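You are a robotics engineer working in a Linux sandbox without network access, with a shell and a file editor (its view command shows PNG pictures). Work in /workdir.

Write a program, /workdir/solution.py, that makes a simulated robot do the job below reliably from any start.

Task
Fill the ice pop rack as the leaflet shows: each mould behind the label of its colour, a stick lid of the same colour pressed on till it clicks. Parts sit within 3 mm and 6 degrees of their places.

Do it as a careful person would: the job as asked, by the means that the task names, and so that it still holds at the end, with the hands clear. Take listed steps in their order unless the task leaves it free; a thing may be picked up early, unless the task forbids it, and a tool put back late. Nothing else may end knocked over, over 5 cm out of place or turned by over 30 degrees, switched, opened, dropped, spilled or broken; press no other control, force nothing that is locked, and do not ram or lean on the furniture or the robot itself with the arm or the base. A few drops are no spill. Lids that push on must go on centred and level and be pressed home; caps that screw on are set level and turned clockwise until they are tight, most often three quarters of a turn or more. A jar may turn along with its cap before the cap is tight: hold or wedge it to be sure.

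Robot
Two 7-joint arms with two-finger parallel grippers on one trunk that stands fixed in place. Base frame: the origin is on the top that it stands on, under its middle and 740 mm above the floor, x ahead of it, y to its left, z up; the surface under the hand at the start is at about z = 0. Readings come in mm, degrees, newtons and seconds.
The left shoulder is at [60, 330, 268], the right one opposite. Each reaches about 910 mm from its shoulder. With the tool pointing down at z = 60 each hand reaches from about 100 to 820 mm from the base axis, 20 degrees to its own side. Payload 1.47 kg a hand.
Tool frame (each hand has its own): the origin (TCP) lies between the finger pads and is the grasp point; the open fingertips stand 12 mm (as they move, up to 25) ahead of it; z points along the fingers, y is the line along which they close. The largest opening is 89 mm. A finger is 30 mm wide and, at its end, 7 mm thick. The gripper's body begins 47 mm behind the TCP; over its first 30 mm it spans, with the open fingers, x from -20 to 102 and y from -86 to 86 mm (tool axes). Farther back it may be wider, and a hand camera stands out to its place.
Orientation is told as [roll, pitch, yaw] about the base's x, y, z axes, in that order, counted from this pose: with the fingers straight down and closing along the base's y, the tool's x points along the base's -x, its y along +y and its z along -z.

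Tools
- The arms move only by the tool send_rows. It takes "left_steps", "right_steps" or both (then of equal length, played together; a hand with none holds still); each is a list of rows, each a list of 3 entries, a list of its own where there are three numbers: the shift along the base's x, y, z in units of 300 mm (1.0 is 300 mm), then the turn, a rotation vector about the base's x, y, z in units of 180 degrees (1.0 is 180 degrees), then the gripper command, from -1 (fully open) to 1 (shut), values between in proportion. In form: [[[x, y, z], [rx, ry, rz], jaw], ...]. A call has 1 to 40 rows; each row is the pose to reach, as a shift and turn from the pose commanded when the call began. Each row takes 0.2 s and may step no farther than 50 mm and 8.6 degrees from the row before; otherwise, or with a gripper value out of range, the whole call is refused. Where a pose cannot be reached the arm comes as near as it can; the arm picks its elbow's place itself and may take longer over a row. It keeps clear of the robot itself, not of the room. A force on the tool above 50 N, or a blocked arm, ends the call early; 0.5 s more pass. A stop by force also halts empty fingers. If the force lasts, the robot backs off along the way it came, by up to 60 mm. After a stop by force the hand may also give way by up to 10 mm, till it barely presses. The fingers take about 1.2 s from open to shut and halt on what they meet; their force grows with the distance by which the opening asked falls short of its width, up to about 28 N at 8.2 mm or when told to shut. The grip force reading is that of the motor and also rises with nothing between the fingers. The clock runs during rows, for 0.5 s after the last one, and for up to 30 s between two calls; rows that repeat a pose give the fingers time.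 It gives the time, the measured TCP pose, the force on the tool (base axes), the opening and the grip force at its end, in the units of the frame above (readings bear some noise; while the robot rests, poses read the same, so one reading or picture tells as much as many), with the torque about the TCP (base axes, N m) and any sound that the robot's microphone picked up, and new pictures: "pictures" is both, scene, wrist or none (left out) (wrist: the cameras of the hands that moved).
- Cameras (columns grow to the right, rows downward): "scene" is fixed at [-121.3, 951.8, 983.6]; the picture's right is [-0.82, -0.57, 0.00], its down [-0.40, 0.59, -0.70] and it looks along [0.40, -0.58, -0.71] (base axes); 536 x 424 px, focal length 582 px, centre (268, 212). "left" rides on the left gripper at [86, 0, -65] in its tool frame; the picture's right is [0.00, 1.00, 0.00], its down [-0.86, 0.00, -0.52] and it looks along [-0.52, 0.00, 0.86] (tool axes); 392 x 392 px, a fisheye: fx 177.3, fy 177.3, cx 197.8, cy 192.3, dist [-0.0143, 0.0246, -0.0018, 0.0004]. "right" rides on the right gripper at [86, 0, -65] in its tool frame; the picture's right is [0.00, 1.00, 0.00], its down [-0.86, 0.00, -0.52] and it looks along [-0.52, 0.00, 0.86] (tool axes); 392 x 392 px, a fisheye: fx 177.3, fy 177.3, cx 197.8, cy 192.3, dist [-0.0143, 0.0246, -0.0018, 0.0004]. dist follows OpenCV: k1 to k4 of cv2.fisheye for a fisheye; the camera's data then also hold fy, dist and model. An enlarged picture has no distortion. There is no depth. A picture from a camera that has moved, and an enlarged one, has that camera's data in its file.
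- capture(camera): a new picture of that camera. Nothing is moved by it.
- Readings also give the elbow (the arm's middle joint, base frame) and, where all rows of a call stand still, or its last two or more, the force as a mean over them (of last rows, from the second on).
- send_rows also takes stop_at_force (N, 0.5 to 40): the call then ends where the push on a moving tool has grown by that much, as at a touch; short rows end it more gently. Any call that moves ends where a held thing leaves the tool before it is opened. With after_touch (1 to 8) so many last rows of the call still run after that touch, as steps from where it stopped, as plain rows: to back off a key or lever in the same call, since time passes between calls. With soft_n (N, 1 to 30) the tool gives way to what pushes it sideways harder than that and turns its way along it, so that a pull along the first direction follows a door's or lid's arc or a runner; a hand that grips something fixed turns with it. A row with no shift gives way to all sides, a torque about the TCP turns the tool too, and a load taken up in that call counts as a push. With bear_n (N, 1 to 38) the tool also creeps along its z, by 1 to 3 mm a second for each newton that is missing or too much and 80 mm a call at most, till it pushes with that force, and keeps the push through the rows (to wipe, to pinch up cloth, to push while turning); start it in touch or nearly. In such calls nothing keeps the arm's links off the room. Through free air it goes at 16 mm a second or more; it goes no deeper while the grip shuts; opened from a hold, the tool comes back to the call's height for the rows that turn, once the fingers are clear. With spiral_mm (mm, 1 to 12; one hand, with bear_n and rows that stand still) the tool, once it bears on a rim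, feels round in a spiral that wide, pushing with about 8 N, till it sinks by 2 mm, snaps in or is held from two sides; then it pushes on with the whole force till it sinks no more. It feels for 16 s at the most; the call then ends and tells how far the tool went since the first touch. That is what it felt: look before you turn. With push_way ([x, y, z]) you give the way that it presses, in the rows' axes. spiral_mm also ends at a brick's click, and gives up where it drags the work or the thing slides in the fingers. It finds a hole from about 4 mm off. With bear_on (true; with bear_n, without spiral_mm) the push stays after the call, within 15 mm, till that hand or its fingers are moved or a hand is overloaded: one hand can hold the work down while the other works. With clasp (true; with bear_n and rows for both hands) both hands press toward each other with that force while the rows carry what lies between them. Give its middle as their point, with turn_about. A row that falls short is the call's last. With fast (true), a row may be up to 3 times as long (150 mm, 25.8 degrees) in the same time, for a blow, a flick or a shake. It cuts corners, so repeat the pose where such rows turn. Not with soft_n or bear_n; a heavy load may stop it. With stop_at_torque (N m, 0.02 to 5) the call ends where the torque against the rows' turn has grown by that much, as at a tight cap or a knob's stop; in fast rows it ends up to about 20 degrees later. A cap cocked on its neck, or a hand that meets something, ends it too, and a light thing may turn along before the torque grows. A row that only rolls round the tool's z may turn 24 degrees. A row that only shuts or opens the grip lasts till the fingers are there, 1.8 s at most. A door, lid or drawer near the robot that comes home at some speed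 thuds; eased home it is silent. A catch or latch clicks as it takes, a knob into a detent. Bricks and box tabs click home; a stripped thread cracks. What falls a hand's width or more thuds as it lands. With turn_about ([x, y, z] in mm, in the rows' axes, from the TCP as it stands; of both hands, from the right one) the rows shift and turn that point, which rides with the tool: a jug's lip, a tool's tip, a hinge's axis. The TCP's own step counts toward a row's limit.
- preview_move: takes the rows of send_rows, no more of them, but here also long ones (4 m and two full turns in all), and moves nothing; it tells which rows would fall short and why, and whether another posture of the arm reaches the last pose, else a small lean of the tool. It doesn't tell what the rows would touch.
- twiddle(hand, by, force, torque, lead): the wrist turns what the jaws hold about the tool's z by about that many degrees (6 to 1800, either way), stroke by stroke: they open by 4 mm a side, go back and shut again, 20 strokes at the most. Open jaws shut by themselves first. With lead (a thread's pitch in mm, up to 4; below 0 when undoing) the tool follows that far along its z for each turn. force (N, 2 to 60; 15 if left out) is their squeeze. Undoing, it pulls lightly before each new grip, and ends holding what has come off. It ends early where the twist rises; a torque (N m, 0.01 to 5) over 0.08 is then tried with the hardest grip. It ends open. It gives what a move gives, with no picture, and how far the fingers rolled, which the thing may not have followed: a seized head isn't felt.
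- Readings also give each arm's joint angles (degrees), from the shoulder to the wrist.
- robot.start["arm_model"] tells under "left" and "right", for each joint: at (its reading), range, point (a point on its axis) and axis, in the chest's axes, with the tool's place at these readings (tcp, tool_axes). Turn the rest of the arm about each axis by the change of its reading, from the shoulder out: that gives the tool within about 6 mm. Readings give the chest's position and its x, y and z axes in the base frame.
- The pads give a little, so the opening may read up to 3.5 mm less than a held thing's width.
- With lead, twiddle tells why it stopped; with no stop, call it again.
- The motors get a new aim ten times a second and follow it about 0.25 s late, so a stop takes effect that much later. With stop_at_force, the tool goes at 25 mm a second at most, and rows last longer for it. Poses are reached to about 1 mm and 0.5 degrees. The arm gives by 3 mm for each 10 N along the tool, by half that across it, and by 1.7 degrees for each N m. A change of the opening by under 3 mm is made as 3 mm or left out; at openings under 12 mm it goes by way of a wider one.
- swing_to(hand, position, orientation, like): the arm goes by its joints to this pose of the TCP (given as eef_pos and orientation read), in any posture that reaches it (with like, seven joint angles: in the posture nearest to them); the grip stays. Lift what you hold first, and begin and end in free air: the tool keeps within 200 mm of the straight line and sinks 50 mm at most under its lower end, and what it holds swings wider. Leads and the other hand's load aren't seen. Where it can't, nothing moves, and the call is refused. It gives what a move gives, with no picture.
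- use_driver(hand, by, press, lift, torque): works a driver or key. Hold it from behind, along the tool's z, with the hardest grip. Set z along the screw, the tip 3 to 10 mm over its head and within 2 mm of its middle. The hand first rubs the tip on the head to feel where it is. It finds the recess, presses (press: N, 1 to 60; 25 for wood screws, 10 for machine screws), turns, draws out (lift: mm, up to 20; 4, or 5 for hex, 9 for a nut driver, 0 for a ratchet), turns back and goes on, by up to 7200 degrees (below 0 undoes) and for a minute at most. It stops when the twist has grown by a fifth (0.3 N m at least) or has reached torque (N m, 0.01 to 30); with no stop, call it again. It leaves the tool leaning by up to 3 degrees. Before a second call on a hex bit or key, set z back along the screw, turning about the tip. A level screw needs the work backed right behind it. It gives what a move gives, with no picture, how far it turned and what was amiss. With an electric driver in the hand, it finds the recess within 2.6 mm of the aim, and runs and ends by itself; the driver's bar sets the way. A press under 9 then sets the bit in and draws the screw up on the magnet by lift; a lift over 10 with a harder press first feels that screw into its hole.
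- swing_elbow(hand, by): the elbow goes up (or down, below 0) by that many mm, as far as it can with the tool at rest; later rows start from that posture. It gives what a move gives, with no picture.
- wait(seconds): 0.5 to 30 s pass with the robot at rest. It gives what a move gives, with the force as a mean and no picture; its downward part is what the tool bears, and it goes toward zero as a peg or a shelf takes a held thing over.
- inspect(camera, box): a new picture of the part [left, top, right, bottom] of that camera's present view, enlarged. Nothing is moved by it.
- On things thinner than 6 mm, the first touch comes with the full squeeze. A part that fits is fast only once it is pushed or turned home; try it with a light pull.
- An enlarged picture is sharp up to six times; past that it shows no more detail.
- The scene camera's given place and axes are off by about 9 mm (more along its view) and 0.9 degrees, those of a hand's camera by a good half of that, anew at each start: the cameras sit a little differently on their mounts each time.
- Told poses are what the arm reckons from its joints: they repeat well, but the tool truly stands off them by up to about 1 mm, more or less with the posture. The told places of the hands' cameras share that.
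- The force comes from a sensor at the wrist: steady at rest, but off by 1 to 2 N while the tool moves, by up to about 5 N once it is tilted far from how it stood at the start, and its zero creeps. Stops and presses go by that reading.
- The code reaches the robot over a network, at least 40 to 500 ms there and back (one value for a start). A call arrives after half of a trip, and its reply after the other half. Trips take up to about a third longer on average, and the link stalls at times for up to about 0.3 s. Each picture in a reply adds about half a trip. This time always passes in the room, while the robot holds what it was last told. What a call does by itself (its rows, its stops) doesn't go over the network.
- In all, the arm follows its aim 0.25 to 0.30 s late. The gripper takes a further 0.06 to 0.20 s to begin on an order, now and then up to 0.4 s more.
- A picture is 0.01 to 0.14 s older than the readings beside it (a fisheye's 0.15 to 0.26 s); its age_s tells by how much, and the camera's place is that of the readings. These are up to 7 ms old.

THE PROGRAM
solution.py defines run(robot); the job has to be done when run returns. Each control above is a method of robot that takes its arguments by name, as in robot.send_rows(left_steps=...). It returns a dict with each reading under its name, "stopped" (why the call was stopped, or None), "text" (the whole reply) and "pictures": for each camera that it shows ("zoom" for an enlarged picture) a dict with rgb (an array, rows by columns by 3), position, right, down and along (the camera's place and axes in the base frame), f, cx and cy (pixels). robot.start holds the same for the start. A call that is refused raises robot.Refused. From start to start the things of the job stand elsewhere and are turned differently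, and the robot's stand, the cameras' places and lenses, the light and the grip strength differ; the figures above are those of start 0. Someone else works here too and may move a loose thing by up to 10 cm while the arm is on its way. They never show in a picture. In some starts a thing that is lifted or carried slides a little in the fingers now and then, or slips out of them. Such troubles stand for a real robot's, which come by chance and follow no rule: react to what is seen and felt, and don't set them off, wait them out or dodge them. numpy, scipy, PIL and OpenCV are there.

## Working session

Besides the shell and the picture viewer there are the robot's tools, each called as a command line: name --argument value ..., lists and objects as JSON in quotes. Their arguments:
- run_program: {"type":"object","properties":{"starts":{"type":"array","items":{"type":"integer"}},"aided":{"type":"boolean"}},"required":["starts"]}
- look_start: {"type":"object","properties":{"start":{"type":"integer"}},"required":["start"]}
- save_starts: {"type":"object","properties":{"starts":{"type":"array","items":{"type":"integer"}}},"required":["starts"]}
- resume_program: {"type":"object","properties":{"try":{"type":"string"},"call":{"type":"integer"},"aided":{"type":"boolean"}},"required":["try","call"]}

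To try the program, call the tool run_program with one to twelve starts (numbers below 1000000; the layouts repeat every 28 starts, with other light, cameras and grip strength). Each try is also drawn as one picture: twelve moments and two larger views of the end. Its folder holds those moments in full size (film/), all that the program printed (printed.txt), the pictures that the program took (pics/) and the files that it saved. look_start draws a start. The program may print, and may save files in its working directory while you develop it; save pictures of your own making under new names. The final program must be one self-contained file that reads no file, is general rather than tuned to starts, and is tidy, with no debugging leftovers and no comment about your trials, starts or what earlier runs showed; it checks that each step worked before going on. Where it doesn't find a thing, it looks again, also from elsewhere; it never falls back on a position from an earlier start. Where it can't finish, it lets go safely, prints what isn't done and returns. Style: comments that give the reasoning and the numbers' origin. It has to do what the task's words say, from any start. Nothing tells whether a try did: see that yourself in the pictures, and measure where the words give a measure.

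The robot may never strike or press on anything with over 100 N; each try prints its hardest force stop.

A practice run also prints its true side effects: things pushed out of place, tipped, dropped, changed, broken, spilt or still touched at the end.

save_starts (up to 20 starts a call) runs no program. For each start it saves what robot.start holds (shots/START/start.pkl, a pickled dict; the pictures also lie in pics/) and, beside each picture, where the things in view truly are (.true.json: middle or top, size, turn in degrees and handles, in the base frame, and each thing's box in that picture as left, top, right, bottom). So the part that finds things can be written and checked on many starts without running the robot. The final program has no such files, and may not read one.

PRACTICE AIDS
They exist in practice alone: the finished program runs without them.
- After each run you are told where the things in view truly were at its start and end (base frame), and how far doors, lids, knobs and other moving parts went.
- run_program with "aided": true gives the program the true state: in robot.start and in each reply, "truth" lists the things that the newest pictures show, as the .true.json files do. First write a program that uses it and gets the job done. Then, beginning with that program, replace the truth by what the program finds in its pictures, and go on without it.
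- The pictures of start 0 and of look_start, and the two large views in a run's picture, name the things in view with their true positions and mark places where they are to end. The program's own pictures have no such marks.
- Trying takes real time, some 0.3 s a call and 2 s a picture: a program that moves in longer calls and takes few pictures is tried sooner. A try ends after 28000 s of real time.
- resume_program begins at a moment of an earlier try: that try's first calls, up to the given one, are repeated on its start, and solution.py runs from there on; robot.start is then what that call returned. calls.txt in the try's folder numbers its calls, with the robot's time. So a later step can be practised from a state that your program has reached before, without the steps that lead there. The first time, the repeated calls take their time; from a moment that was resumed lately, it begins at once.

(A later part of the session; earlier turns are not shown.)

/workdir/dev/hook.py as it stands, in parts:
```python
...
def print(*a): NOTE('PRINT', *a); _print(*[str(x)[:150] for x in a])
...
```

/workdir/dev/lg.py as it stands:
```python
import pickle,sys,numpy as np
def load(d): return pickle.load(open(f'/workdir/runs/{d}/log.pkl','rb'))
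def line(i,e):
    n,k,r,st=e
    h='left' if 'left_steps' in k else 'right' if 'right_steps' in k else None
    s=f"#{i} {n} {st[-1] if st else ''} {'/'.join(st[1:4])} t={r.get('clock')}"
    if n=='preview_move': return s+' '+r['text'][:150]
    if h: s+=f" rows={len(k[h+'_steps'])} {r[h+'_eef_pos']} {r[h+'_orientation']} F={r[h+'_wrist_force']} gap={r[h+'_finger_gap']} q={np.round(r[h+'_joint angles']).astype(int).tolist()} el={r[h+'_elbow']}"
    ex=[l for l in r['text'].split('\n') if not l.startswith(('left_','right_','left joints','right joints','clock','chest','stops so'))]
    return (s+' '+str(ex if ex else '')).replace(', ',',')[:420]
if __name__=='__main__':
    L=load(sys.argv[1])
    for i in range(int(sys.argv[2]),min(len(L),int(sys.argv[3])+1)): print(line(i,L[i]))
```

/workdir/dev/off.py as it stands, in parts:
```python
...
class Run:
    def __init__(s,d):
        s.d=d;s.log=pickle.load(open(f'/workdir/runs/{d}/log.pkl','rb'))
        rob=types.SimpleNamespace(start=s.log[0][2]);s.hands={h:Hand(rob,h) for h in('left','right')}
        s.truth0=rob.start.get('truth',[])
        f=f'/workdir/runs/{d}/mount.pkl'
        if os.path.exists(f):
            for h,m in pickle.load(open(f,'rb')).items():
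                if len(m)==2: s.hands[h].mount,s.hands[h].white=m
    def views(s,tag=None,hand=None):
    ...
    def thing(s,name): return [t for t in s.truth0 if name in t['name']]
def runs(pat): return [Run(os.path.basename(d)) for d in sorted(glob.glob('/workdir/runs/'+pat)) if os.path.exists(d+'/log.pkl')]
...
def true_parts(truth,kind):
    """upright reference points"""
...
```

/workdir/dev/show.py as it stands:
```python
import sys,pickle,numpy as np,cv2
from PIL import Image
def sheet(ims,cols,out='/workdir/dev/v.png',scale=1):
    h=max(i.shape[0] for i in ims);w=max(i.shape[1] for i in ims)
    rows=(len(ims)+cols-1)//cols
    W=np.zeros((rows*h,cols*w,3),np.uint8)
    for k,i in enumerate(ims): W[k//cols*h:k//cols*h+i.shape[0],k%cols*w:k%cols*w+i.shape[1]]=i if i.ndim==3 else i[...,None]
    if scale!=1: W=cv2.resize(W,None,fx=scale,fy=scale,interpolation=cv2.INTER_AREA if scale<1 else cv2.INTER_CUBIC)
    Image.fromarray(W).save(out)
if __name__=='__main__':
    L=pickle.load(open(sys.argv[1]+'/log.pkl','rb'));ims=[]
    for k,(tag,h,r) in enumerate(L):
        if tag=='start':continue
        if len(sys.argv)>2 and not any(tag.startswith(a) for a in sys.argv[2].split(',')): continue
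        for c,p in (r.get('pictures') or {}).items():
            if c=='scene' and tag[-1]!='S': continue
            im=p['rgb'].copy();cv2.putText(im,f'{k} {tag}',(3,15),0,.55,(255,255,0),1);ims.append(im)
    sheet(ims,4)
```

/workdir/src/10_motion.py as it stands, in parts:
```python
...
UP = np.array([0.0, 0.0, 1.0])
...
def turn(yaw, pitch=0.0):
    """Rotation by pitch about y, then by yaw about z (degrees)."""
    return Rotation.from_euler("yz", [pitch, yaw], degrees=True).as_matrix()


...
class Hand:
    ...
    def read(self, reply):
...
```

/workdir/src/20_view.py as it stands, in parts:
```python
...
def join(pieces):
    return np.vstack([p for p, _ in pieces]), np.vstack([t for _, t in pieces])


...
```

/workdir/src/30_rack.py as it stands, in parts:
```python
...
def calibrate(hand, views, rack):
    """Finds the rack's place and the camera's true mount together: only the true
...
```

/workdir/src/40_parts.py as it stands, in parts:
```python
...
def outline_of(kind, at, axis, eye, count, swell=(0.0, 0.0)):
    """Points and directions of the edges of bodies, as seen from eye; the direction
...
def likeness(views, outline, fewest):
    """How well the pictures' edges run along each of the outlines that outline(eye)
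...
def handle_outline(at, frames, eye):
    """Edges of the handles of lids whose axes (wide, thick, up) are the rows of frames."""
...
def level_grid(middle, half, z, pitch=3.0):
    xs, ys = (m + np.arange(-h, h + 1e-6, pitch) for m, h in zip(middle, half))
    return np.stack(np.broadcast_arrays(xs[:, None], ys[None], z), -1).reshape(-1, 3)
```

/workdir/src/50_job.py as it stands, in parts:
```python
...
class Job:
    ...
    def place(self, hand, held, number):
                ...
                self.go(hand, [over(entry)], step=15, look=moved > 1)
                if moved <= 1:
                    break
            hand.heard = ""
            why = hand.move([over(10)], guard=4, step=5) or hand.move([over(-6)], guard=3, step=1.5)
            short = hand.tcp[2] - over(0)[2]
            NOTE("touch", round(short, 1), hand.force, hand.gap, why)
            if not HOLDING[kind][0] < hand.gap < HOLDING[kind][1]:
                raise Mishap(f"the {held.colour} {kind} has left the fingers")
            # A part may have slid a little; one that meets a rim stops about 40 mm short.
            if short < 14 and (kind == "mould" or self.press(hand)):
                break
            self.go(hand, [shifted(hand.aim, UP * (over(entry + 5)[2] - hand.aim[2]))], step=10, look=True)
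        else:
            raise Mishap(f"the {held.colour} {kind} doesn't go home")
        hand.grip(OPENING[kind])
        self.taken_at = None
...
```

```bash
cd /workdir; cat > dev/tr.py <<'E'
# troubles: notes before each PRINT, and the picture before it
from off import *
import re
ims=[];back=int(sys.argv[2]) if len(sys.argv)>2 else 3
for d in sorted(glob.glob('/workdir/runs/'+sys.argv[1])):
    if not os.path.exists(d+'/notes.txt'): continue
    L=open(d+'/notes.txt').read().split('\n');R=None;last=None
    for k,l in enumerate(L):
        if 'PRINT' in l and 'placed {' not in l and 'all done' not in l:
            if l.split('PRINT')[1]==last: continue
            last=l.split('PRINT')[1]
            R=R or Run(os.path.basename(d));i=int(l.split()[0][1:])
            print(R.d[4:],'|',' | '.join(x[:110] for x in [x for x in L[:k] if 'stopped in row' not in x or 'left the' in x][-back:]),'|',l[:90])
            V=[v for v in R.views() if v.i<=i]
            im=V[-1].rgb.copy();cv2.putText(im,f'{R.d[9:]} #{V[-1].i}',(3,15),0,.55,(255,255,0),1);ims.append(im)
if ims: sheet(ims,4)
E
cd dev; python3 tr.py '012*' 2; python3 lg.py 012_start3 95 104 | grep -v preview | cut -c1-170,250-420 | head -0; grep -h -B3 "held thing left" ../runs/012_start{3,11}/notes.txt | grep -v PRINT | cut -c1-120
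```

```text
start10 | #23 grasp mould white [372.1 272.9  73.   90.    0. ] | #25 between 0.0 | #25 PRINT trouble: the white mould isn't between the fingers
start11 | #26 gap 41.6 | #27    t=98.8 ['go', 'place'] stopped in row 5 (left hand): the held thing left the tool; the comman  | #27 PRINT trouble: the left hand stopped: stopped in row 5 (left hand): the held thing lef
start3 | #108 gap 42.0 | #111    t=251.5 ['go', 'place'] stopped in row 9 (left hand): the held thing left the tool; the comman  | #111 PRINT trouble: the left hand stopped: stopped in row 9 (left hand): the held thing le
start3 | #134   seen lid white [259.8 -95.7  58. ] 0.75 1.0 0.47 | #134   seen lid white [ 159.7 -208.2   58. ] 0.63 1.0 0.58 | #134 PRINT trouble: no loose orange mould is to be seen
start4 | #254    t=582.9 ['press', 'place'] None snap | #254 pressed [-0.28 -3.47 22.41] snap [ 0.6  2.5 12.5] | #257 PRINT trouble: the white lid doesn't sit in its place
start4 | #274 rack [308.9, 99.8, 0.1] [0.88 0.88 0.   0.77 0.   0.89 0.87] | #279 rack [310.2, 99.7, -0.2] [0.84 0.8  1.   0.8  1.   0.8  0.86] | #279 PRINT trouble: no loose white lid is to be seen
start5 | #236 grasp lid white [ 260.7 -387.7   85.7 -114.     0. ] | #238 between 0.33 | #238 PRINT trouble: the white lid isn't between the fingers
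start6 | #186 pressed [-2.83 -3.03 22.3 ] snap [ 3.1  2.8 12.1] | #189 in place lid 0 white 0.6 0.9 [ 0.4  0.4 -0. ] | #193 PRINT trouble: the orange lid is no longer where it was
start8 | #19   seen lid purple [ 249. -410.   58.] 0.73 0.98 0.5 | #19 labels ['white', 'purple', 'orange'] | #20 PRINT trouble: the right hand finds no way to take the white mould
start8 | #230 grasp lid purple [ 194.9 -321.7   89.9 -111.   -30. ] | #232 between 0.08 | #232 PRINT trouble: the purple lid isn't between the fingers
start9 | #18   seen lid white [ 378.5 -102.9   58. ] 0.78 1.0 0.34 | #18 labels ['white', 'purple', 'orange'] | #19 PRINT trouble: the right hand finds no way to take the white mould
start9 | #43   seen mould purple [418.8 292.9  67. ] 0.9 0.96 0.25 | #44 grasp mould purple [418.8 292.9  73.   90.    0. ] | #46 PRINT trouble: the left hand stopped: stopped in row 9 (left hand): the force on the t
#105 grasp mould orange [300.1 479.2  73.   90.    0. ]
#107 between 1.0
#108 gap 42.0
#111    t=251.5 ['go', 'place'] stopped in row 9 (left hand): the held thing left the tool; the comman 
--
#23 grasp mould white [366.1 290.9  73.   90.    0. ]
#25 between 1.0
#26 gap 41.6
#27    t=98.8 ['go', 'place'] stopped in row 5 (left hand): the held thing left the tool; the comman 
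```

View /workdir/dev/v.png

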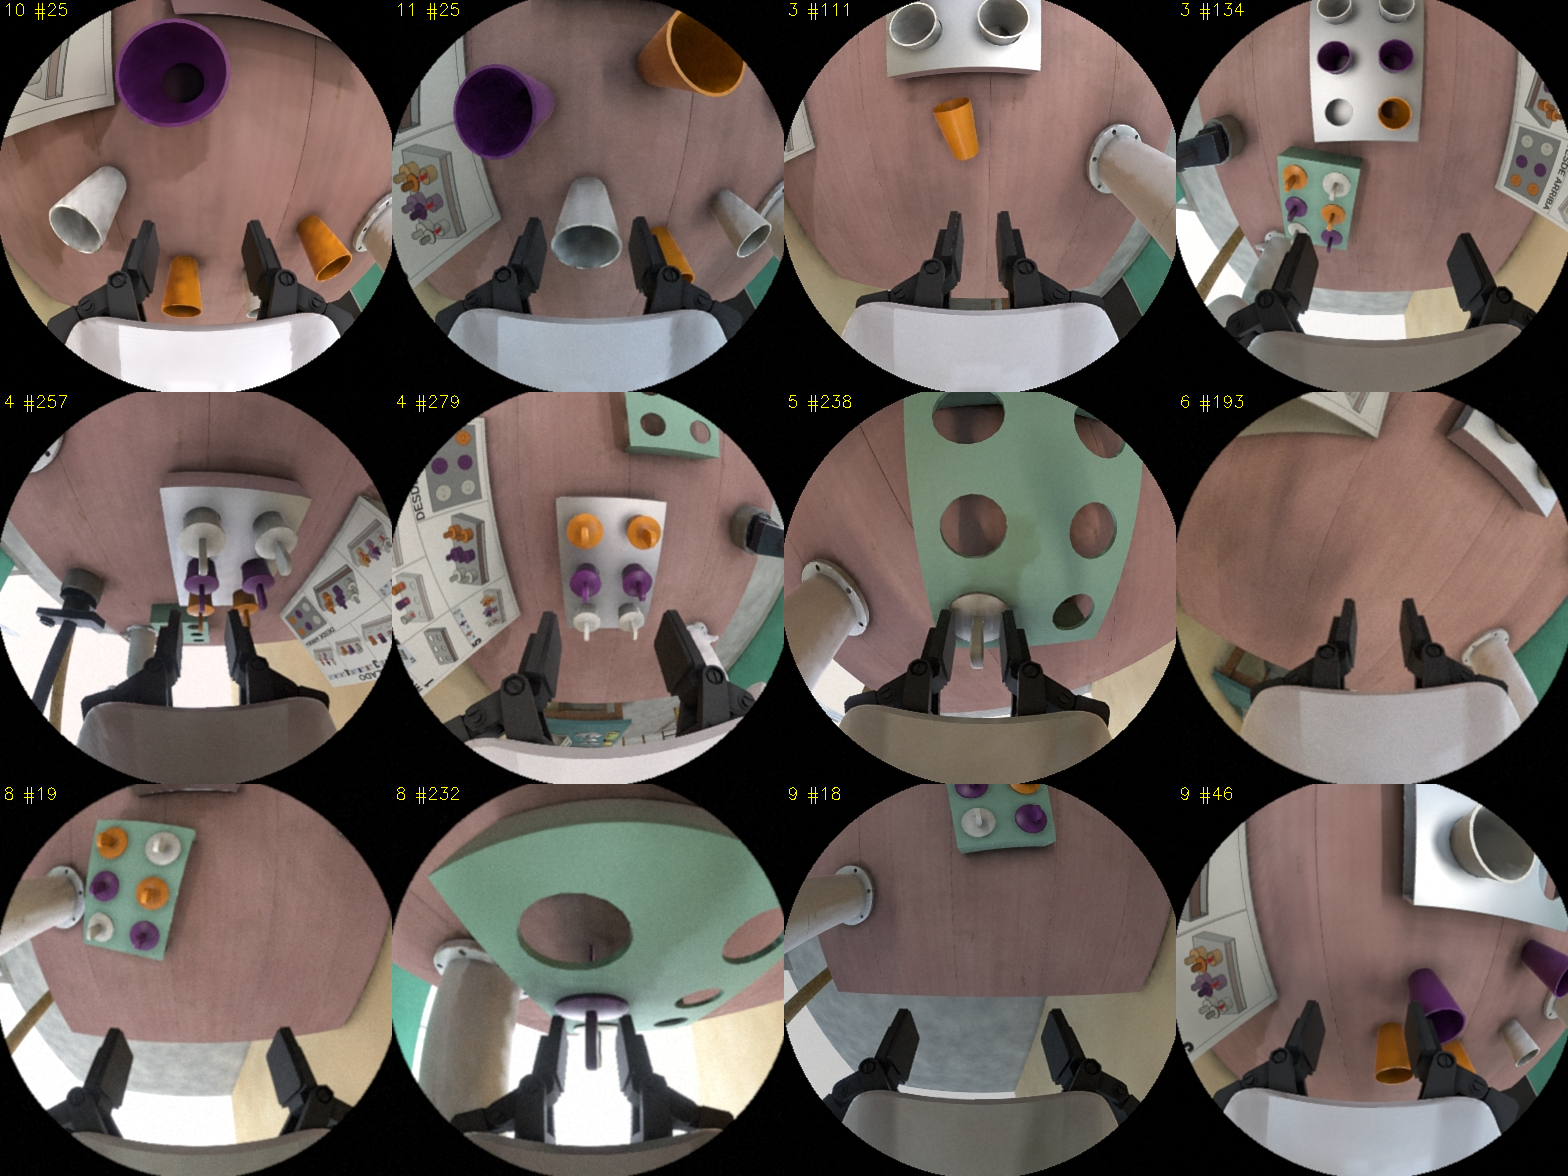

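```bash
cd /workdir; grep "seen" runs/012_start8/notes.txt | sed -n '1,16p' | cut -c1-80; echo; grep "seen" runs/012_start9/notes.txt | sed -n '7,16p'| cut -c1-80; echo; grep "seen lid orange" runs/012_start6/notes.txt | head -4| cut -c1-80; grep -h "in place" runs/012*/notes.txt | awk '{k=$4" "$6; n[k]++; if(!(k in a)||$7<a[k])a[k]=$7; if(!(k in b)||$8<b[k])b[k]=$8} END{for(k in n)print k,n[k],a[k],b[k]}'
cat > dev/t_c2.py <<'E'
from off import *
for R in runs(sys.argv[1]):
    rk=np.array(R.thing('rack')[0]['centre'])
    for h,H in R.hands.items():
        H.mount=np.zeros(6);H.white=np.zeros(3);calibrate(H,R.views('study_rack',h)[:4],np.r_[rk[:2],0.])
    pickle.dump({h:(H.mount,H.white) for h,H in R.hands.items()},open(f'/workdir/runs/{R.d}/mount.pkl','wb'))
E
cat > dev/t_b.py <<'E'
from off import *
P=[];N=[]
for R in runs(sys.argv[1]):
    for v in R.views('pick'):
        if v.st[1:3]!=['go','pick'] or v.gap>40: continue
        c,a,t=min(true_parts(v.truth,'lid'),key=lambda t:np.linalg.norm(t[1]-v.tcp))
        if np.linalg.norm(a-v.tcp)>45: continue
        F=turn(t['yaw']).T
        def sc(at):
            at=at+level_grid((0,0),(1.5,1.5),0,1.5)
            return (likeness([v],lambda eye:handle_outline(at,F[None].repeat(9,0),eye),15).max(),likeness([v],lambda eye:outline_of('lid',at,UP+0*at,eye,28),6).max())
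        P.append(sc(a))
        for d in((8,0,0),(-8,0,0),(0,6,0),(15,0,0),(-15,0,0),(30,30,0)): N.append(sc(a+d@F))
P=np.array(P);N=np.array(N).reshape(len(P),-1,2)
print(len(P),np.percentile(np.c_[P,P.sum(1)],[0,5,50],axis=0).round(2).T.tolist())
for k in range(6): print(np.percentile(np.c_[N[:,k],N[:,k].sum(1)],[50,95,100],axis=0).round(2).T.tolist())
E
cd dev; python3 t_c2.py '012*'; python3 t_b.py '012*'
```

```text
#11   seen mould purple [434.6  87.3  67. ] 0.89 0.96 0.25
#11   seen mould purple [245.4 165.4  67. ] 0.88 0.99 0.25
#11   seen mould orange [266.6 283.7  67. ] 0.87 0.91 0.25
#11   seen mould white [439.5 177.6  67. ] 0.84 0.96 0.25
#11   seen mould orange [320.5 200.3  67. ] 0.82 0.93 0.25
#11   seen mould white [142.8 262.5  67. ] 0.73 0.99 0.25
#11   seen lid orange [318.1 196.5  58. ] 0.63 1.0 0.14
#19   seen mould white [ 50.4 -17.9  67. ] 0.52 0.79 0.25
#19   seen lid white [ 283.1 -285.6   58. ] 0.85 1.0 0.57
#19   seen lid orange [ 211.5 -265.1   58. ] 0.85 0.96 0.69
#19   seen lid orange [ 266.3 -347.8   58. ] 0.78 1.0 0.62
#19   seen lid purple [ 194.5 -327.5   58. ] 0.76 0.94 0.67
#19   seen lid white [ 174.8 -391.7   58. ] 0.73 1.0 0.48
#19   seen lid purple [ 249. -410.   58.] 0.73 0.98 0.5
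#25   seen lid white [ 283.1 -285.6   58. ] 0.84 1.0 0.52
#25   seen lid orange [ 211.6 -265.4   58. ] 0.84 1.0 0.68

#18   seen mould white [50.8 -8.  67. ] 0.52 0.72 0.25
#18   seen lid orange [ 388.8 -167.3   58. ] 0.95 0.96 0.32
#18   seen lid purple [ 314.9 -179.3   58. ] 0.92 1.0 0.25
#18   seen lid orange [ 304.7 -115.3   58. ] 0.92 1.0 0.21
#18   seen lid purple [ 399.  -231.5   58. ] 0.9 1.0 0.37
#18   seen lid white [ 324.8 -243.6   58. ] 0.82 1.0 0.39
#18   seen lid white [ 378.5 -102.9   58. ] 0.78 1.0 0.34
#24   seen lid orange [ 388.9 -167.6   58. ] 0.94 1.0 0.29
#24   seen lid orange [ 304.9 -115.4   58. ] 0.93 1.0 0.17
#24   seen lid purple [ 315.1 -179.3   58. ] 0.92 1.0 0.26

#20   seen lid orange [ 325.3 -252.    58. ] 0.94 1.0 0.58
#20   seen lid orange [ 386.3 -330.2   58. ] 0.89 1.0 0.29
#24   seen lid orange [393.1 248.2  58. ] 0.61 0.71 0.44
#123   seen lid orange [ 385.5 -329.7   58. ] 0.9 0.98 0.71
lid white 22 0.38 0.6
mould purple 24 0.85 0.81
lid purple 23 0.69 0.77
mould white 24 0.61 0.81
mould orange 23 0.85 0.83
lid orange 23 0.72 0.6
75 [[0.28, 0.39, 0.71], [0.5, 0.56, 0.64], [0.87, 1.0, 1.38]]
[[0.67, 0.82, 0.89], [0.09, 0.38, 0.49], [0.72, 1.11, 1.28]]
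[[0.58, 0.76, 0.83], [0.19, 0.35, 0.36], [0.78, 1.05, 1.17]]
[[0.37, 0.55, 0.62], [0.36, 0.48, 0.58], [0.74, 0.96, 1.02]]
[[0.59, 0.83, 0.87], [0.12, 0.3, 0.33], [0.66, 1.09, 1.2]]
[[0.36, 0.58, 0.69], [0.04, 0.29, 0.37], [0.38, 0.77, 0.91]]
[[0.0, 0.0, 0.11], [0.09, 0.34, 0.41], [0.11, 0.34, 0.41]]
```

```bash
cd /workdir && wc -l src/*.py dev/*.py && cat dev/mk.sh && cat src/00_head.py src/10_motion.py
```

```text
   24 src/00_head.py
  177 src/10_motion.py
  176 src/20_view.py
   78 src/30_rack.py
  155 src/40_parts.py
  401 src/50_job.py
   34 dev/base.py
   18 dev/cam0.py
   53 dev/fit0.py
   28 dev/hook.py
   13 dev/lg.py
   12 dev/mont.py
   40 dev/off.py
    7 dev/pp.py
   18 dev/show.py
   95 dev/skel.py
   16 dev/t_b.py
    6 dev/t_c2.py
   13 dev/t_cal.py
   28 dev/t_col.py
   10 dev/t_g.py
   15 dev/t_h.py
   24 dev/t_k.py
    6 dev/t_m.py
   15 dev/t_o.py
   25 dev/t_p.py
    6 dev/t_s.py
   16 dev/t_y.py
   16 dev/tr.py
 1525 total
#!/bin/bash
cd /workdir; cat src/*.py dev/hook.py > solution.py; python3 -m py_compile solution.py && wc -l solution.py
import itertools

import cv2
import numpy as np
from scipy.optimize import least_squares
from scipy.spatial.transform import Rotation

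# Sizes of the parts (mm), measured on them with the hand cameras.
RACK_HALF, RACK_TOP = (80.0, 122.0), 49.0
HOLE_RADIUS, PITCH = 20.6, 78.0
# Holes in the rack's axes: back row, then front row, each from left to right.
HOLES = [(x * PITCH / 2, y * PITCH) for x in (1, -1) for y in (1, 0, -1)]

COLOURS = ("white", "purple", "orange")
# The round bodies, as top radius, bottom radius and length. Of a seated mould
# only what stands above the plate shows; a lid's body is its disc.
BODY = {"mould": (22.0, 17.0, 67.0), "seated": (22.0, 20.2, 27.0), "lid": (23.5, 23.5, 4.3)}
MOUTH = 19.5                            # a mould's inner radius at its rim
HANDLE = [(6.0, 1.0), (9.2, 29.0), (4.6, 35.0)]     # half its width, at heights over the disc
HANDLE_THICK = 6.6
STICK = 51.0                            # from the top of a lid's disc to the stick's end
# Height of a mould's rim and of a disc's top: at the start, and at home in the rack.
STANDING = {"mould": 67.0, "lid": 58.0}
HOME = {"mould": 76.0, "lid": 81.0}
# ---------------------------------------------------------------- the hands

DOWN = np.diag([-1.0, 1.0, -1.0])       # tool axes at orientation [0, 0, 0]
UP = np.array([0.0, 0.0, 1.0])
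OPEN = 89.0                             # largest opening
SHOULDER_HEIGHT = 268.0


def turn(yaw, pitch=0.0):
    """Rotation by pitch about y, then by yaw about z (degrees)."""
    return Rotation.from_euler("yz", [pitch, yaw], degrees=True).as_matrix()


def pose(point, yaw, lean=0.0):
    """A hand pose: x, y, z, yaw, lean. The fingers always close along a level
    line; lean tips the tool about that line, and above 0 it lifts the camera."""
    return np.array([*point, yaw, lean], float)


def axes_of(p):
    return turn(p[3], p[4]) @ DOWN


def shifted(p, by):
    return pose(p[:3] + by, p[3], p[4])


def raised(p, z):
    return pose([p[0], p[1], z], p[3], p[4])


def wrap(angle, period=360.0):
    return (angle + period / 2) % period - period / 2


def fingertip(gap):
    """How far the fingertips stand ahead of the TCP. The fingers swing on
    55 mm links, which gives the stated 12 mm when open and 25 mm at most."""
    return np.sqrt(55.0 ** 2 - (gap / 2 - 9.0) ** 2) - 30.0


class Hand:
    """One arm with its gripper and camera."""

    def __init__(self, robot, name):
        self.robot, self.name = robot, name
        self.side = 1 if name == "left" else -1
        self.shoulder = np.array(robot.start["arm_model"][name]["point"][0][:2])
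        self.mount = np.zeros(6)        # correction to the camera's stated mount
        self.white = np.zeros(3)        # logarithm of the colour that its camera gives to grey
        self.asked_gap = OPEN
        self.heard = ""
        self.aim = np.zeros(5)
        self.read(robot.start)
        # The yaw is counted on through full turns so that the wrist is never
        # sent across its stop: the last joint is at 0 with the camera pointing
        # away from the shoulder, and turns with the yaw (mirrored on the right).
        self.aim[3] = self.easy_yaw(self.tcp) + self.side * robot.start[name + "_joint angles"][6]
        self.aim = self.measured()
        shot = robot.start["pictures"][name]
        self.camera_at = (np.array(shot["position"]) - self.tcp) @ self.axes
        stated = self.axes.T @ np.array([shot["right"], shot["down"], shot["along"]]).T
        self.camera_axes = Rotation.from_matrix(stated).as_matrix()

    def read(self, reply):
        self.tcp = np.array(reply[self.name + "_eef_pos"], float)
        self.angles = reply[self.name + "_orientation"]
        self.axes = Rotation.from_euler("xyz", self.angles, degrees=True).as_matrix() @ DOWN
        self.force = np.array(reply.get(self.name + "_mean force") or reply[self.name + "_wrist_force"], float)
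        self.gap = reply[self.name + "_finger_gap"]
        self.elbow = np.array(reply[self.name + "_elbow"], float)
        self.heard += reply.get("heard") or ""

    def measured(self):
        return pose(self.tcp, self.aim[3] + wrap(self.angles[2] - self.aim[3]), self.angles[1])

    def easy_yaw(self, point):
        """The yaw at which the wrist is in the middle of its range at this point."""
        dx, dy = point[:2] - self.shoulder
        return np.degrees(np.arctan2(dy, dx)) + 180.0 * self.side

    def cramped(self, p):
        """By how much the wrist would be too near the shoulder for the arm's usual
        posture. It lies 247 mm behind the TCP and 76 mm off the tool's axis, and
        the folded elbow keeps it 140 mm away (from the arm's model; 10 mm spare)."""
        along = axes_of(p)[:, 2]
        gap = np.r_[self.shoulder, SHOULDER_HEIGHT] - (p[:3] - 247.0 * along)
        ahead = gap @ along
        return max(0.0, 150.0 - np.hypot(ahead, max(np.linalg.norm(gap - ahead * along) - 76.0, 0.0)))

    def route(self, goal, height):
        """Up to height, across and down to goal, keeping the hand 190 mm (its own
        width and the column's) from the axis of its shoulder on the way across."""
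        start, end = raised(self.aim, max(self.aim[2], height)), raised(goal, max(goal[2], height))
        across = np.linspace(start, end, 5)
        out = across[:, :2] - self.shoulder
        radius = np.linalg.norm(out, axis=1, keepdims=True)
        if radius.min() > 190.0 or np.linalg.norm((end - start) / [30, 30, 300, 30, 30]) < 1.0:
            return [start, end, goal]
        across[:, :2] = self.shoulder + out * np.maximum(1.0, 190.0 / radius)
        return [start, *across, end, goal]

    def _row(self, p):
        spin = Rotation.from_matrix(axes_of(p) @ axes_of(self.aim).T).as_rotvec()
        if abs(p[3] - self.aim[3]) > 90 and spin[2] * (p[3] - self.aim[3]) < 0:
            spin *= 1 - 2 * np.pi / np.linalg.norm(spin)        # the long way round
        jaw = 1.0 - 2.0 * min(self.asked_gap, OPEN) / OPEN
        return [((p[:3] - self.aim[:3]) / 300.0).tolist(), (spin / np.pi).tolist(), jaw]

    def reaches(self, path):
        """Whether the arm could follow this path from where it stands."""
        rows, last = [], self.aim
        for p in path:
            parts = int(abs(p[3] - last[3]) // 80) + 1      # keeps the sense of a long turn
            rows += [self._row(last + (p - last) * (i + 1) / parts) for i in range(parts)]
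            last = p
        try:
            return "fall short" not in self.robot.preview_move(**{self.name + "_steps": rows})["text"]
        except self.robot.Refused:
            return False

    def move(self, path, gap=None, step=36.0, guard=None, rest=0, look=False, pressing=False):
        """Goes through the poses of path at up to step mm a row. Returns why it
        was stopped, or None. With look, self.view is a picture from the end pose."""
        if gap is not None:
            self.asked_gap = gap
        points, last = [], self.aim
        for p in path:
            length = max(np.linalg.norm(p[:3] - last[:3]) / step, np.linalg.norm(p[3:] - last[3:]) / 8.0)
            if length < 1e-3 and len(path) > 1:
                continue
            ease = 0.0 if guard or pressing else 0.5        # gentle starts and stops for what is held
            t = np.linspace(0.0, 1.0, max(1, int(np.ceil(length * (1 + ease)))) + 1)[1:]
            points += [last + (p - last) * s for s in t - ease * np.sin(2 * np.pi * t) / (2 * np.pi)]
            last = p
        # A picture is up to 0.26 s old and the arm 0.3 s late: stand still for it.
        points += [last] * max(rest, 1 if look or not points else 0)
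        while points:
            # A call takes 40 rows, and a rotation vector less than half a turn.
            count = next((i for i, p in enumerate(points[:40]) if abs(p[3] - self.aim[3]) > 160), 40)
            now, points = points[:count], points[count:]
            options = {self.name + "_steps": [self._row(p) for p in now]}
            if guard:
                options["stop_at_force"] = guard
            if look and not points:
                options["pictures"] = "wrist"
            reply = self.robot.send_rows(**options)
            self.aim = now[-1]
            self.read(reply)
            if reply["stopped"]:
                self.aim = self.measured()
                return reply["stopped"]
        if not pressing:
            # Rows count from the commanded pose; taking over the measured one in
            # free air keeps small errors from adding up.
            missed = np.linalg.norm(self.tcp - self.aim[:3])
            self.aim = self.measured()
            if missed > 8.0:
                return "fell short"
        if look:
            self.view = self.picture(reply["pictures"].get(self.name))
        return None

    def grip(self, gap, pressing=False):
        return self.move([self.aim], gap=gap, pressing=pressing)

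    def lift_elbow(self):
        """Work far across leaves the elbow swung aside; near the shoulder it has to be up."""
        try:
            self.read(self.robot.swing_elbow(hand=self.name, by=200))
            self.aim = self.measured()
        except self.robot.Refused:
            pass                        # it is up already

    def picture(self, shot=None):
        shot = shot or self.robot.capture(camera=self.name)["pictures"][self.name]
        return View(shot, self)
```

```bash
cd /workdir && cat src/20_view.py src/30_rack.py
```

```text
# ---------------------------------------------------------------- pictures

def ring(radius, z=0.0, count=36):
    """Points of a level circle and the direction of the circle at each."""
    a = np.linspace(0, 2 * np.pi, count, endpoint=False)
    return (np.c_[radius * np.cos(a), radius * np.sin(a), np.full(count, z)],
            np.c_[-np.sin(a), np.cos(a), np.zeros(count)])


def line(a, b, count):
    """Points between a and b, and the line's direction at each."""
    a, b = np.array(a, float), np.array(b, float)
    t = (np.arange(count)[:, None] + 0.5) / count
    return a + t * (b - a), np.tile((b - a) / np.linalg.norm(b - a), (count, 1))


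def join(pieces):
    return np.vstack([p for p, _ in pieces]), np.vstack([t for _, t in pieces])


def box(x, y, z):
    """The eight corners of a box, from its three ranges."""
    return np.array([[a, b, c] for a in x for b in y for c in z], float)


def gripper_blocks(gap):
    """Convex pieces of the gripper in tool axes: per finger its pad and its
    knuckle, then the body. Sizes are from the robot's description and pictures."""
    tip, half, blocks = fingertip(gap), gap / 2, []
    for s in (-1, 1):
        def level(back, thick, wide=15.0, inner=0.0):
            return box([-wide, wide], [s * (half + inner), s * (half + thick)], [tip - back])
        blocks.append(np.vstack([level(0, 7), level(36, 15)]))
        blocks.append(np.vstack([level(36, 15), level(48, 27), level(62, 42), level(72, 42)]))
    blocks.append(box([-24, 28], [-66, 66], [-54, -110]))
    return blocks


def pick_up(image, uv):
    """Values of an image between its pixels; NaN outside."""
    flat = np.nan_to_num(uv.reshape(-1, 2), nan=-9.0).astype(np.float32)
    count = len(flat)
    flat = np.resize(flat, (-(-count // 1024), 1024, 2))        # remap wants sides under 32768
    out = cv2.remap(image, flat, None, cv2.INTER_LINEAR,
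                    borderMode=cv2.BORDER_CONSTANT, borderValue=(np.nan,) * 4)
    return out.reshape(-1, *image.shape[2:])[:count].reshape(*uv.shape[:-1], *image.shape[2:])


def smoothed(log_rgb):
    return cv2.GaussianBlur(log_rgb, (3, 3), 0.7)


def colour_maps(log_rgb):
    """One map per entry of COLOURS. Red and blue are taken relative to green and to
    the rack's bare metal; the limits lie midway between the parts' colours and the top's."""
    r, g, b = cv2.split(smoothed(log_rgb))
    red, blue = r - g, b - g
    return np.dstack([(abs(red) < 0.11) & (abs(blue) < 0.15), (red > 0.1) & (blue > 0.17), (red > 0.25) & (blue < -0.3)])


def edge_field(log_rgb, blur=1.0):
    """Per pixel the direction of the edge as a doubled angle (so that its sign
    doesn't count), with a length that levels off at 1 for any clear edge."""
    smooth = cv2.GaussianBlur(log_rgb, (0, 0), blur)
    gx, gy = (cv2.Sobel(smooth, cv2.CV_32F, *d, scale=blur / 8) for d in ((1, 0), (0, 1)))
    xx, yy, xy = (gx * gx).sum(2), (gy * gy).sum(2), (gx * gy).sum(2)
    return np.nan_to_num(np.dstack([xx - yy, 2 * xy]) / (xx + yy + 0.04 ** 2)[..., None])


class View:
    """A picture from a hand's camera with the pose that the hand had."""

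    def __init__(self, shot, hand):
        self.hand, self.tcp, self.axes = hand, hand.tcp, hand.axes
        self.focal = np.array([shot["f"], shot.get("fy", shot["f"])])
        self.centre = np.array([shot["cx"], shot["cy"]])
        self.dist = shot["dist"] if shot.get("model") == "fisheye" else None
        # Logarithms make edges and colours independent of how bright the light is;
        # the added 8 keeps the grain of dark pixels from counting as either.
        self.log = np.log(shot["rgb"].astype(np.float32) + 8.0)
        self.gap = hand.gap
        self.cache = {}

    def camera(self, mount=None):
        """Place and axes of the camera; mount is a shift (mm) and turn (degrees) of it."""
        mount = self.hand.mount if mount is None else mount
        axes = self.axes @ self.hand.camera_axes
        place = self.tcp + self.axes @ self.hand.camera_at + axes @ mount[:3]
        return place, axes @ Rotation.from_rotvec(mount[3:], degrees=True).as_matrix()

    def project(self, points, mount=None):
        place, axes = self.camera(mount)
        q = (points - place) @ axes
        off = np.hypot(q[..., 0], q[..., 1]) + 1e-9
        angle = np.arctan2(off, q[..., 2])
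        if self.dist is None:
            radius = np.tan(np.minimum(angle, 1.5))
        else:
            radius = angle * np.polyval([*self.dist[::-1], 1.0], angle ** 2)
        return self.centre + self.focal * q[..., :2] * (radius / off)[..., None]

    def normals(self, points, directions, mount=None):
        """Where outline points lie in the picture, and the outline's normal there."""
        uv = self.project(points, mount)
        along = self.project(points + 0.5 * directions, mount) - uv
        along /= np.linalg.norm(along, axis=-1, keepdims=True) + 1e-9
        return uv, along[..., ::-1] * [1, -1]

    def paint(self, blocks):
        """A mask of the pixels that these convex pieces cover."""
        mask = np.zeros(self.log.shape[:2], np.uint8)
        for corners in blocks:
            # Straight edges bend in a fisheye, so points between the corners are added.
            between = (corners[:, None] + corners[None]).reshape(-1, 3) / 2 if len(corners) <= 16 else corners
            hull = cv2.convexHull(np.round(self.project(between) * 8).astype(np.int32))
            cv2.fillConvexPoly(mask, hull, 1, shift=3)
        return mask

    def layer(self, make):
        """make(logarithmic picture), with NaN on the gripper and outside the lens's circle."""
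        key = (make, *self.hand.mount, *self.hand.white)
        if key not in self.cache:
            hidden = self.paint([self.tcp + b @ self.axes.T for b in gripper_blocks(self.gap)])
            if self.dist is not None:
                rows, columns = np.indices(hidden.shape)
                middle = np.array(hidden.shape) / 2
                hidden[np.hypot(rows - middle[0], columns - middle[1]) > 0.97 * middle[0]] = 1
            image = make(self.log - self.hand.white.astype(np.float32))
            self.cache[key] = np.where(hidden[..., None] > 0, np.nan, image).astype(np.float32)
        return self.cache[key]

    def sample(self, make, points):
        return pick_up(self.layer(make), self.project(points))

    def top_view(self, make, middle, half, z, pixel):
        """A layer as it lies on the level plane at z: rows along x, columns along y."""
        xs, ys = (m + np.arange(-h, h + 1e-6, pixel) for m, h in zip(middle, half))
        return self.sample(make, np.stack(np.broadcast_arrays(xs[:, None], ys[None], z), -1)), xs, ys

    def edges_near(self, uv, normal, reach):
        """The clearest edge within reach pixels of each point, along its normal.
        Returns the edges' places, whether one was found, and whether the point is in view."""
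        steps = np.arange(-reach - 0.5, reach + 0.51, 0.25)
        profile = pick_up(self.layer(smoothed), uv[:, None] + steps[None, :, None] * normal[:, None])
        # In square roots of the brightness an edge's steepest point is about its true place.
        profile = np.exp(profile / 2)
        profile /= profile.mean((1, 2), keepdims=True)
        slope = 2 * np.linalg.norm(profile[:, 4:] - profile[:, :-4], axis=2)
        seen = np.isfinite(slope).all(1)
        slope, steps = np.nan_to_num(slope), steps[2:-2]
        peak = np.zeros_like(slope)
        peak[:, 1:-1] = slope[:, 1:-1] * ((slope[:, 1:-1] >= slope[:, 2:]) & (slope[:, 1:-1] >= slope[:, :-2]))
        best = (peak * np.exp(-0.5 * (steps / reach) ** 2)).argmax(1)
        found = seen & (peak[np.arange(len(uv)), best] > 0.05)      # 5 % a pixel is above the grain
        return uv + steps[best, None] * normal, found, seen


def fit_outline(views, outline, guess, spread, reaches, mount_of=lambda x: None):
    """Moves the numbers in guess, each known to about spread, till outline(x, view)
    lies on the pictures' edges. Returns them and, per view, the share of the
    outline in view that lies within a pixel of an edge."""
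    x = guess = np.array(guess, float)
    for reach in reaches:
        targets = []
        for view in views:
            uv, normal = view.normals(*outline(x, view), mount_of(x))
            targets.append((view, normal, *view.edges_near(uv, normal, reach)))

        def misses(y):
            return [((view.project(outline(y, view)[0], mount_of(y)) - edge) * normal).sum(1)[found]
                    for view, normal, edge, found, _ in targets]

        x = least_squares(lambda y: np.concatenate([*misses(y), 0.5 * (y - guess) / spread]),
                          x, loss="cauchy", f_scale=max(0.5, reach / 4), max_nfev=12).x
    return x, [(np.abs(m) < 1.0).sum() / max(t[4].sum(), 12) for m, t in zip(misses(x), targets)]

# ---------------------------------------------------------------- the rack

def rack_point(rack, local):
    """Base coordinates of points given in the rack's axes (x to its back, y to its left)."""
    return np.asarray(local, float) @ turn(rack[2]).T + [rack[0], rack[1], 0.0]


def rack_edges(holes=HOLES):
    """The top plate's rim and the given holes, in the rack's axes."""
    x, y = RACK_HALF
    corners = [(x, y, RACK_TOP), (-x, y, RACK_TOP), (-x, -y, RACK_TOP), (x, -y, RACK_TOP)]
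    points, directions = ring(HOLE_RADIUS, RACK_TOP, 30)
    return join([line(corners[i - 1], corners[i], 24) for i in range(4)]
                + [(points + [*hole, 0.0], directions) for hole in holes])


def search_rack(view, middle, half, yaws, pixel=3.0):
    """The best match of the rack's edges in a top view: (score, x, y, yaw, z).
    Planes above and below the plate allow for a camera that isn't calibrated yet."""
    best = (0.0, *middle, 0.0, RACK_TOP)
    points, directions = rack_edges()
    size = int(np.hypot(*RACK_HALF) / pixel) + 2
    for z in RACK_TOP + np.array([-14.0, -7.0, 0.0, 7.0, 14.0]):
        top, xs, ys = view.top_view(smoothed, middle, np.add(half, size * pixel), z, pixel)
        field = cv2.GaussianBlur(edge_field(top, 0.8), (0, 0), 0.7)
        for yaw in yaws:
            cells = np.round(points @ turn(yaw).T / pixel).astype(int)[:, :2] + size
            angle = 2 * np.arctan2(*(directions @ turn(yaw).T)[:, 1::-1].T)
            kernel = np.zeros((2 * size + 1, 2 * size + 1, 2), np.float32)
            np.add.at(kernel, tuple(cells.T), np.c_[np.cos(angle), -np.sin(angle)] / len(points))
            score = cv2.matchTemplate(field, kernel, cv2.TM_CCORR)
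            i, j = np.unravel_index(score.argmax(), score.shape)
            best = max(best, (float(score[i, j]), xs[i + size], ys[j + size], yaw, z))
    return best


def calibrate(hand, views, rack):
    """Finds the rack's place and the camera's true mount together: only the true
    mount puts the rack at one place in pictures from several sides and heights.
    Returns the rack's (x, y, yaw), or None if the pictures don't agree."""
    points, directions = rack_edges()
    holes = np.c_[HOLES, np.full(len(HOLES), RACK_TOP)]
    seen = []
    for view in views:
        score, x, y, yaw, z = search_rack(view, rack[:2], (30, 30), rack[2] + np.arange(-4, 4.1, 1))
        if score > 0.15:
            seen.append((view, view.project(rack_point((x, y, yaw), holes + [0, 0, z - RACK_TOP]))))
    if len(seen) < 3:
        return None
    spread = np.array([30, 30, 10, 6, 6, 8, 0.6, 0.6, 0.6])     # the mount's stated uncertainty
    guess = np.r_[rack, hand.mount]
    guess = least_squares(
        lambda x: np.concatenate([(v.project(rack_point(x, holes), x[3:]) - uv).ravel() for v, uv in seen]
                                 + [2 * (x - guess) / spread]), guess, loss="cauchy", f_scale=2.0).x
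    hand.mount = guess[3:]
    x, shares = fit_outline([v for v, _ in seen],
                            lambda x, view: (rack_point(x, points), directions @ turn(x[2]).T),
                            guess, spread, (4, 3, 2, 2), lambda x: x[3:])
    hand.mount = x[3:]
    if sorted(shares)[-3] < 0.6:
        return None
    # The bare plate is the camera's white.
    bare = rack_point(x, [(a, b, RACK_TOP) for a in (-70, 0, 70) for b in range(-110, 111, 10)])
    hand.white = hand.white + np.nanmedian([view.sample(smoothed, bare) for view in views], (0, 1))
    return x[:3]


def read_labels(views, rack):
    """The colours of the labels on the rack's front, from left to right, or None."""
    shares = []
    for _, y in HOLES[:3]:
        face = rack_point(rack, [(-RACK_HALF[0], y + dy, z) for dy in range(-26, 27, 2) for z in range(26, 44, 2)])
        seen = np.vstack([view.sample(colour_maps, face) for view in views])
        shares.append(np.nansum(seen, 0) / max(np.isfinite(seen[:, 0]).sum(), 1))
    order = max(itertools.permutations(range(3)), key=lambda o: sum(s[c] for s, c in zip(shares, o)))
    # Lettering takes up to half of a label.
    return [COLOURS[c] for c in order] if all(s[c] > 0.25 for s, c in zip(shares, order)) else None
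```

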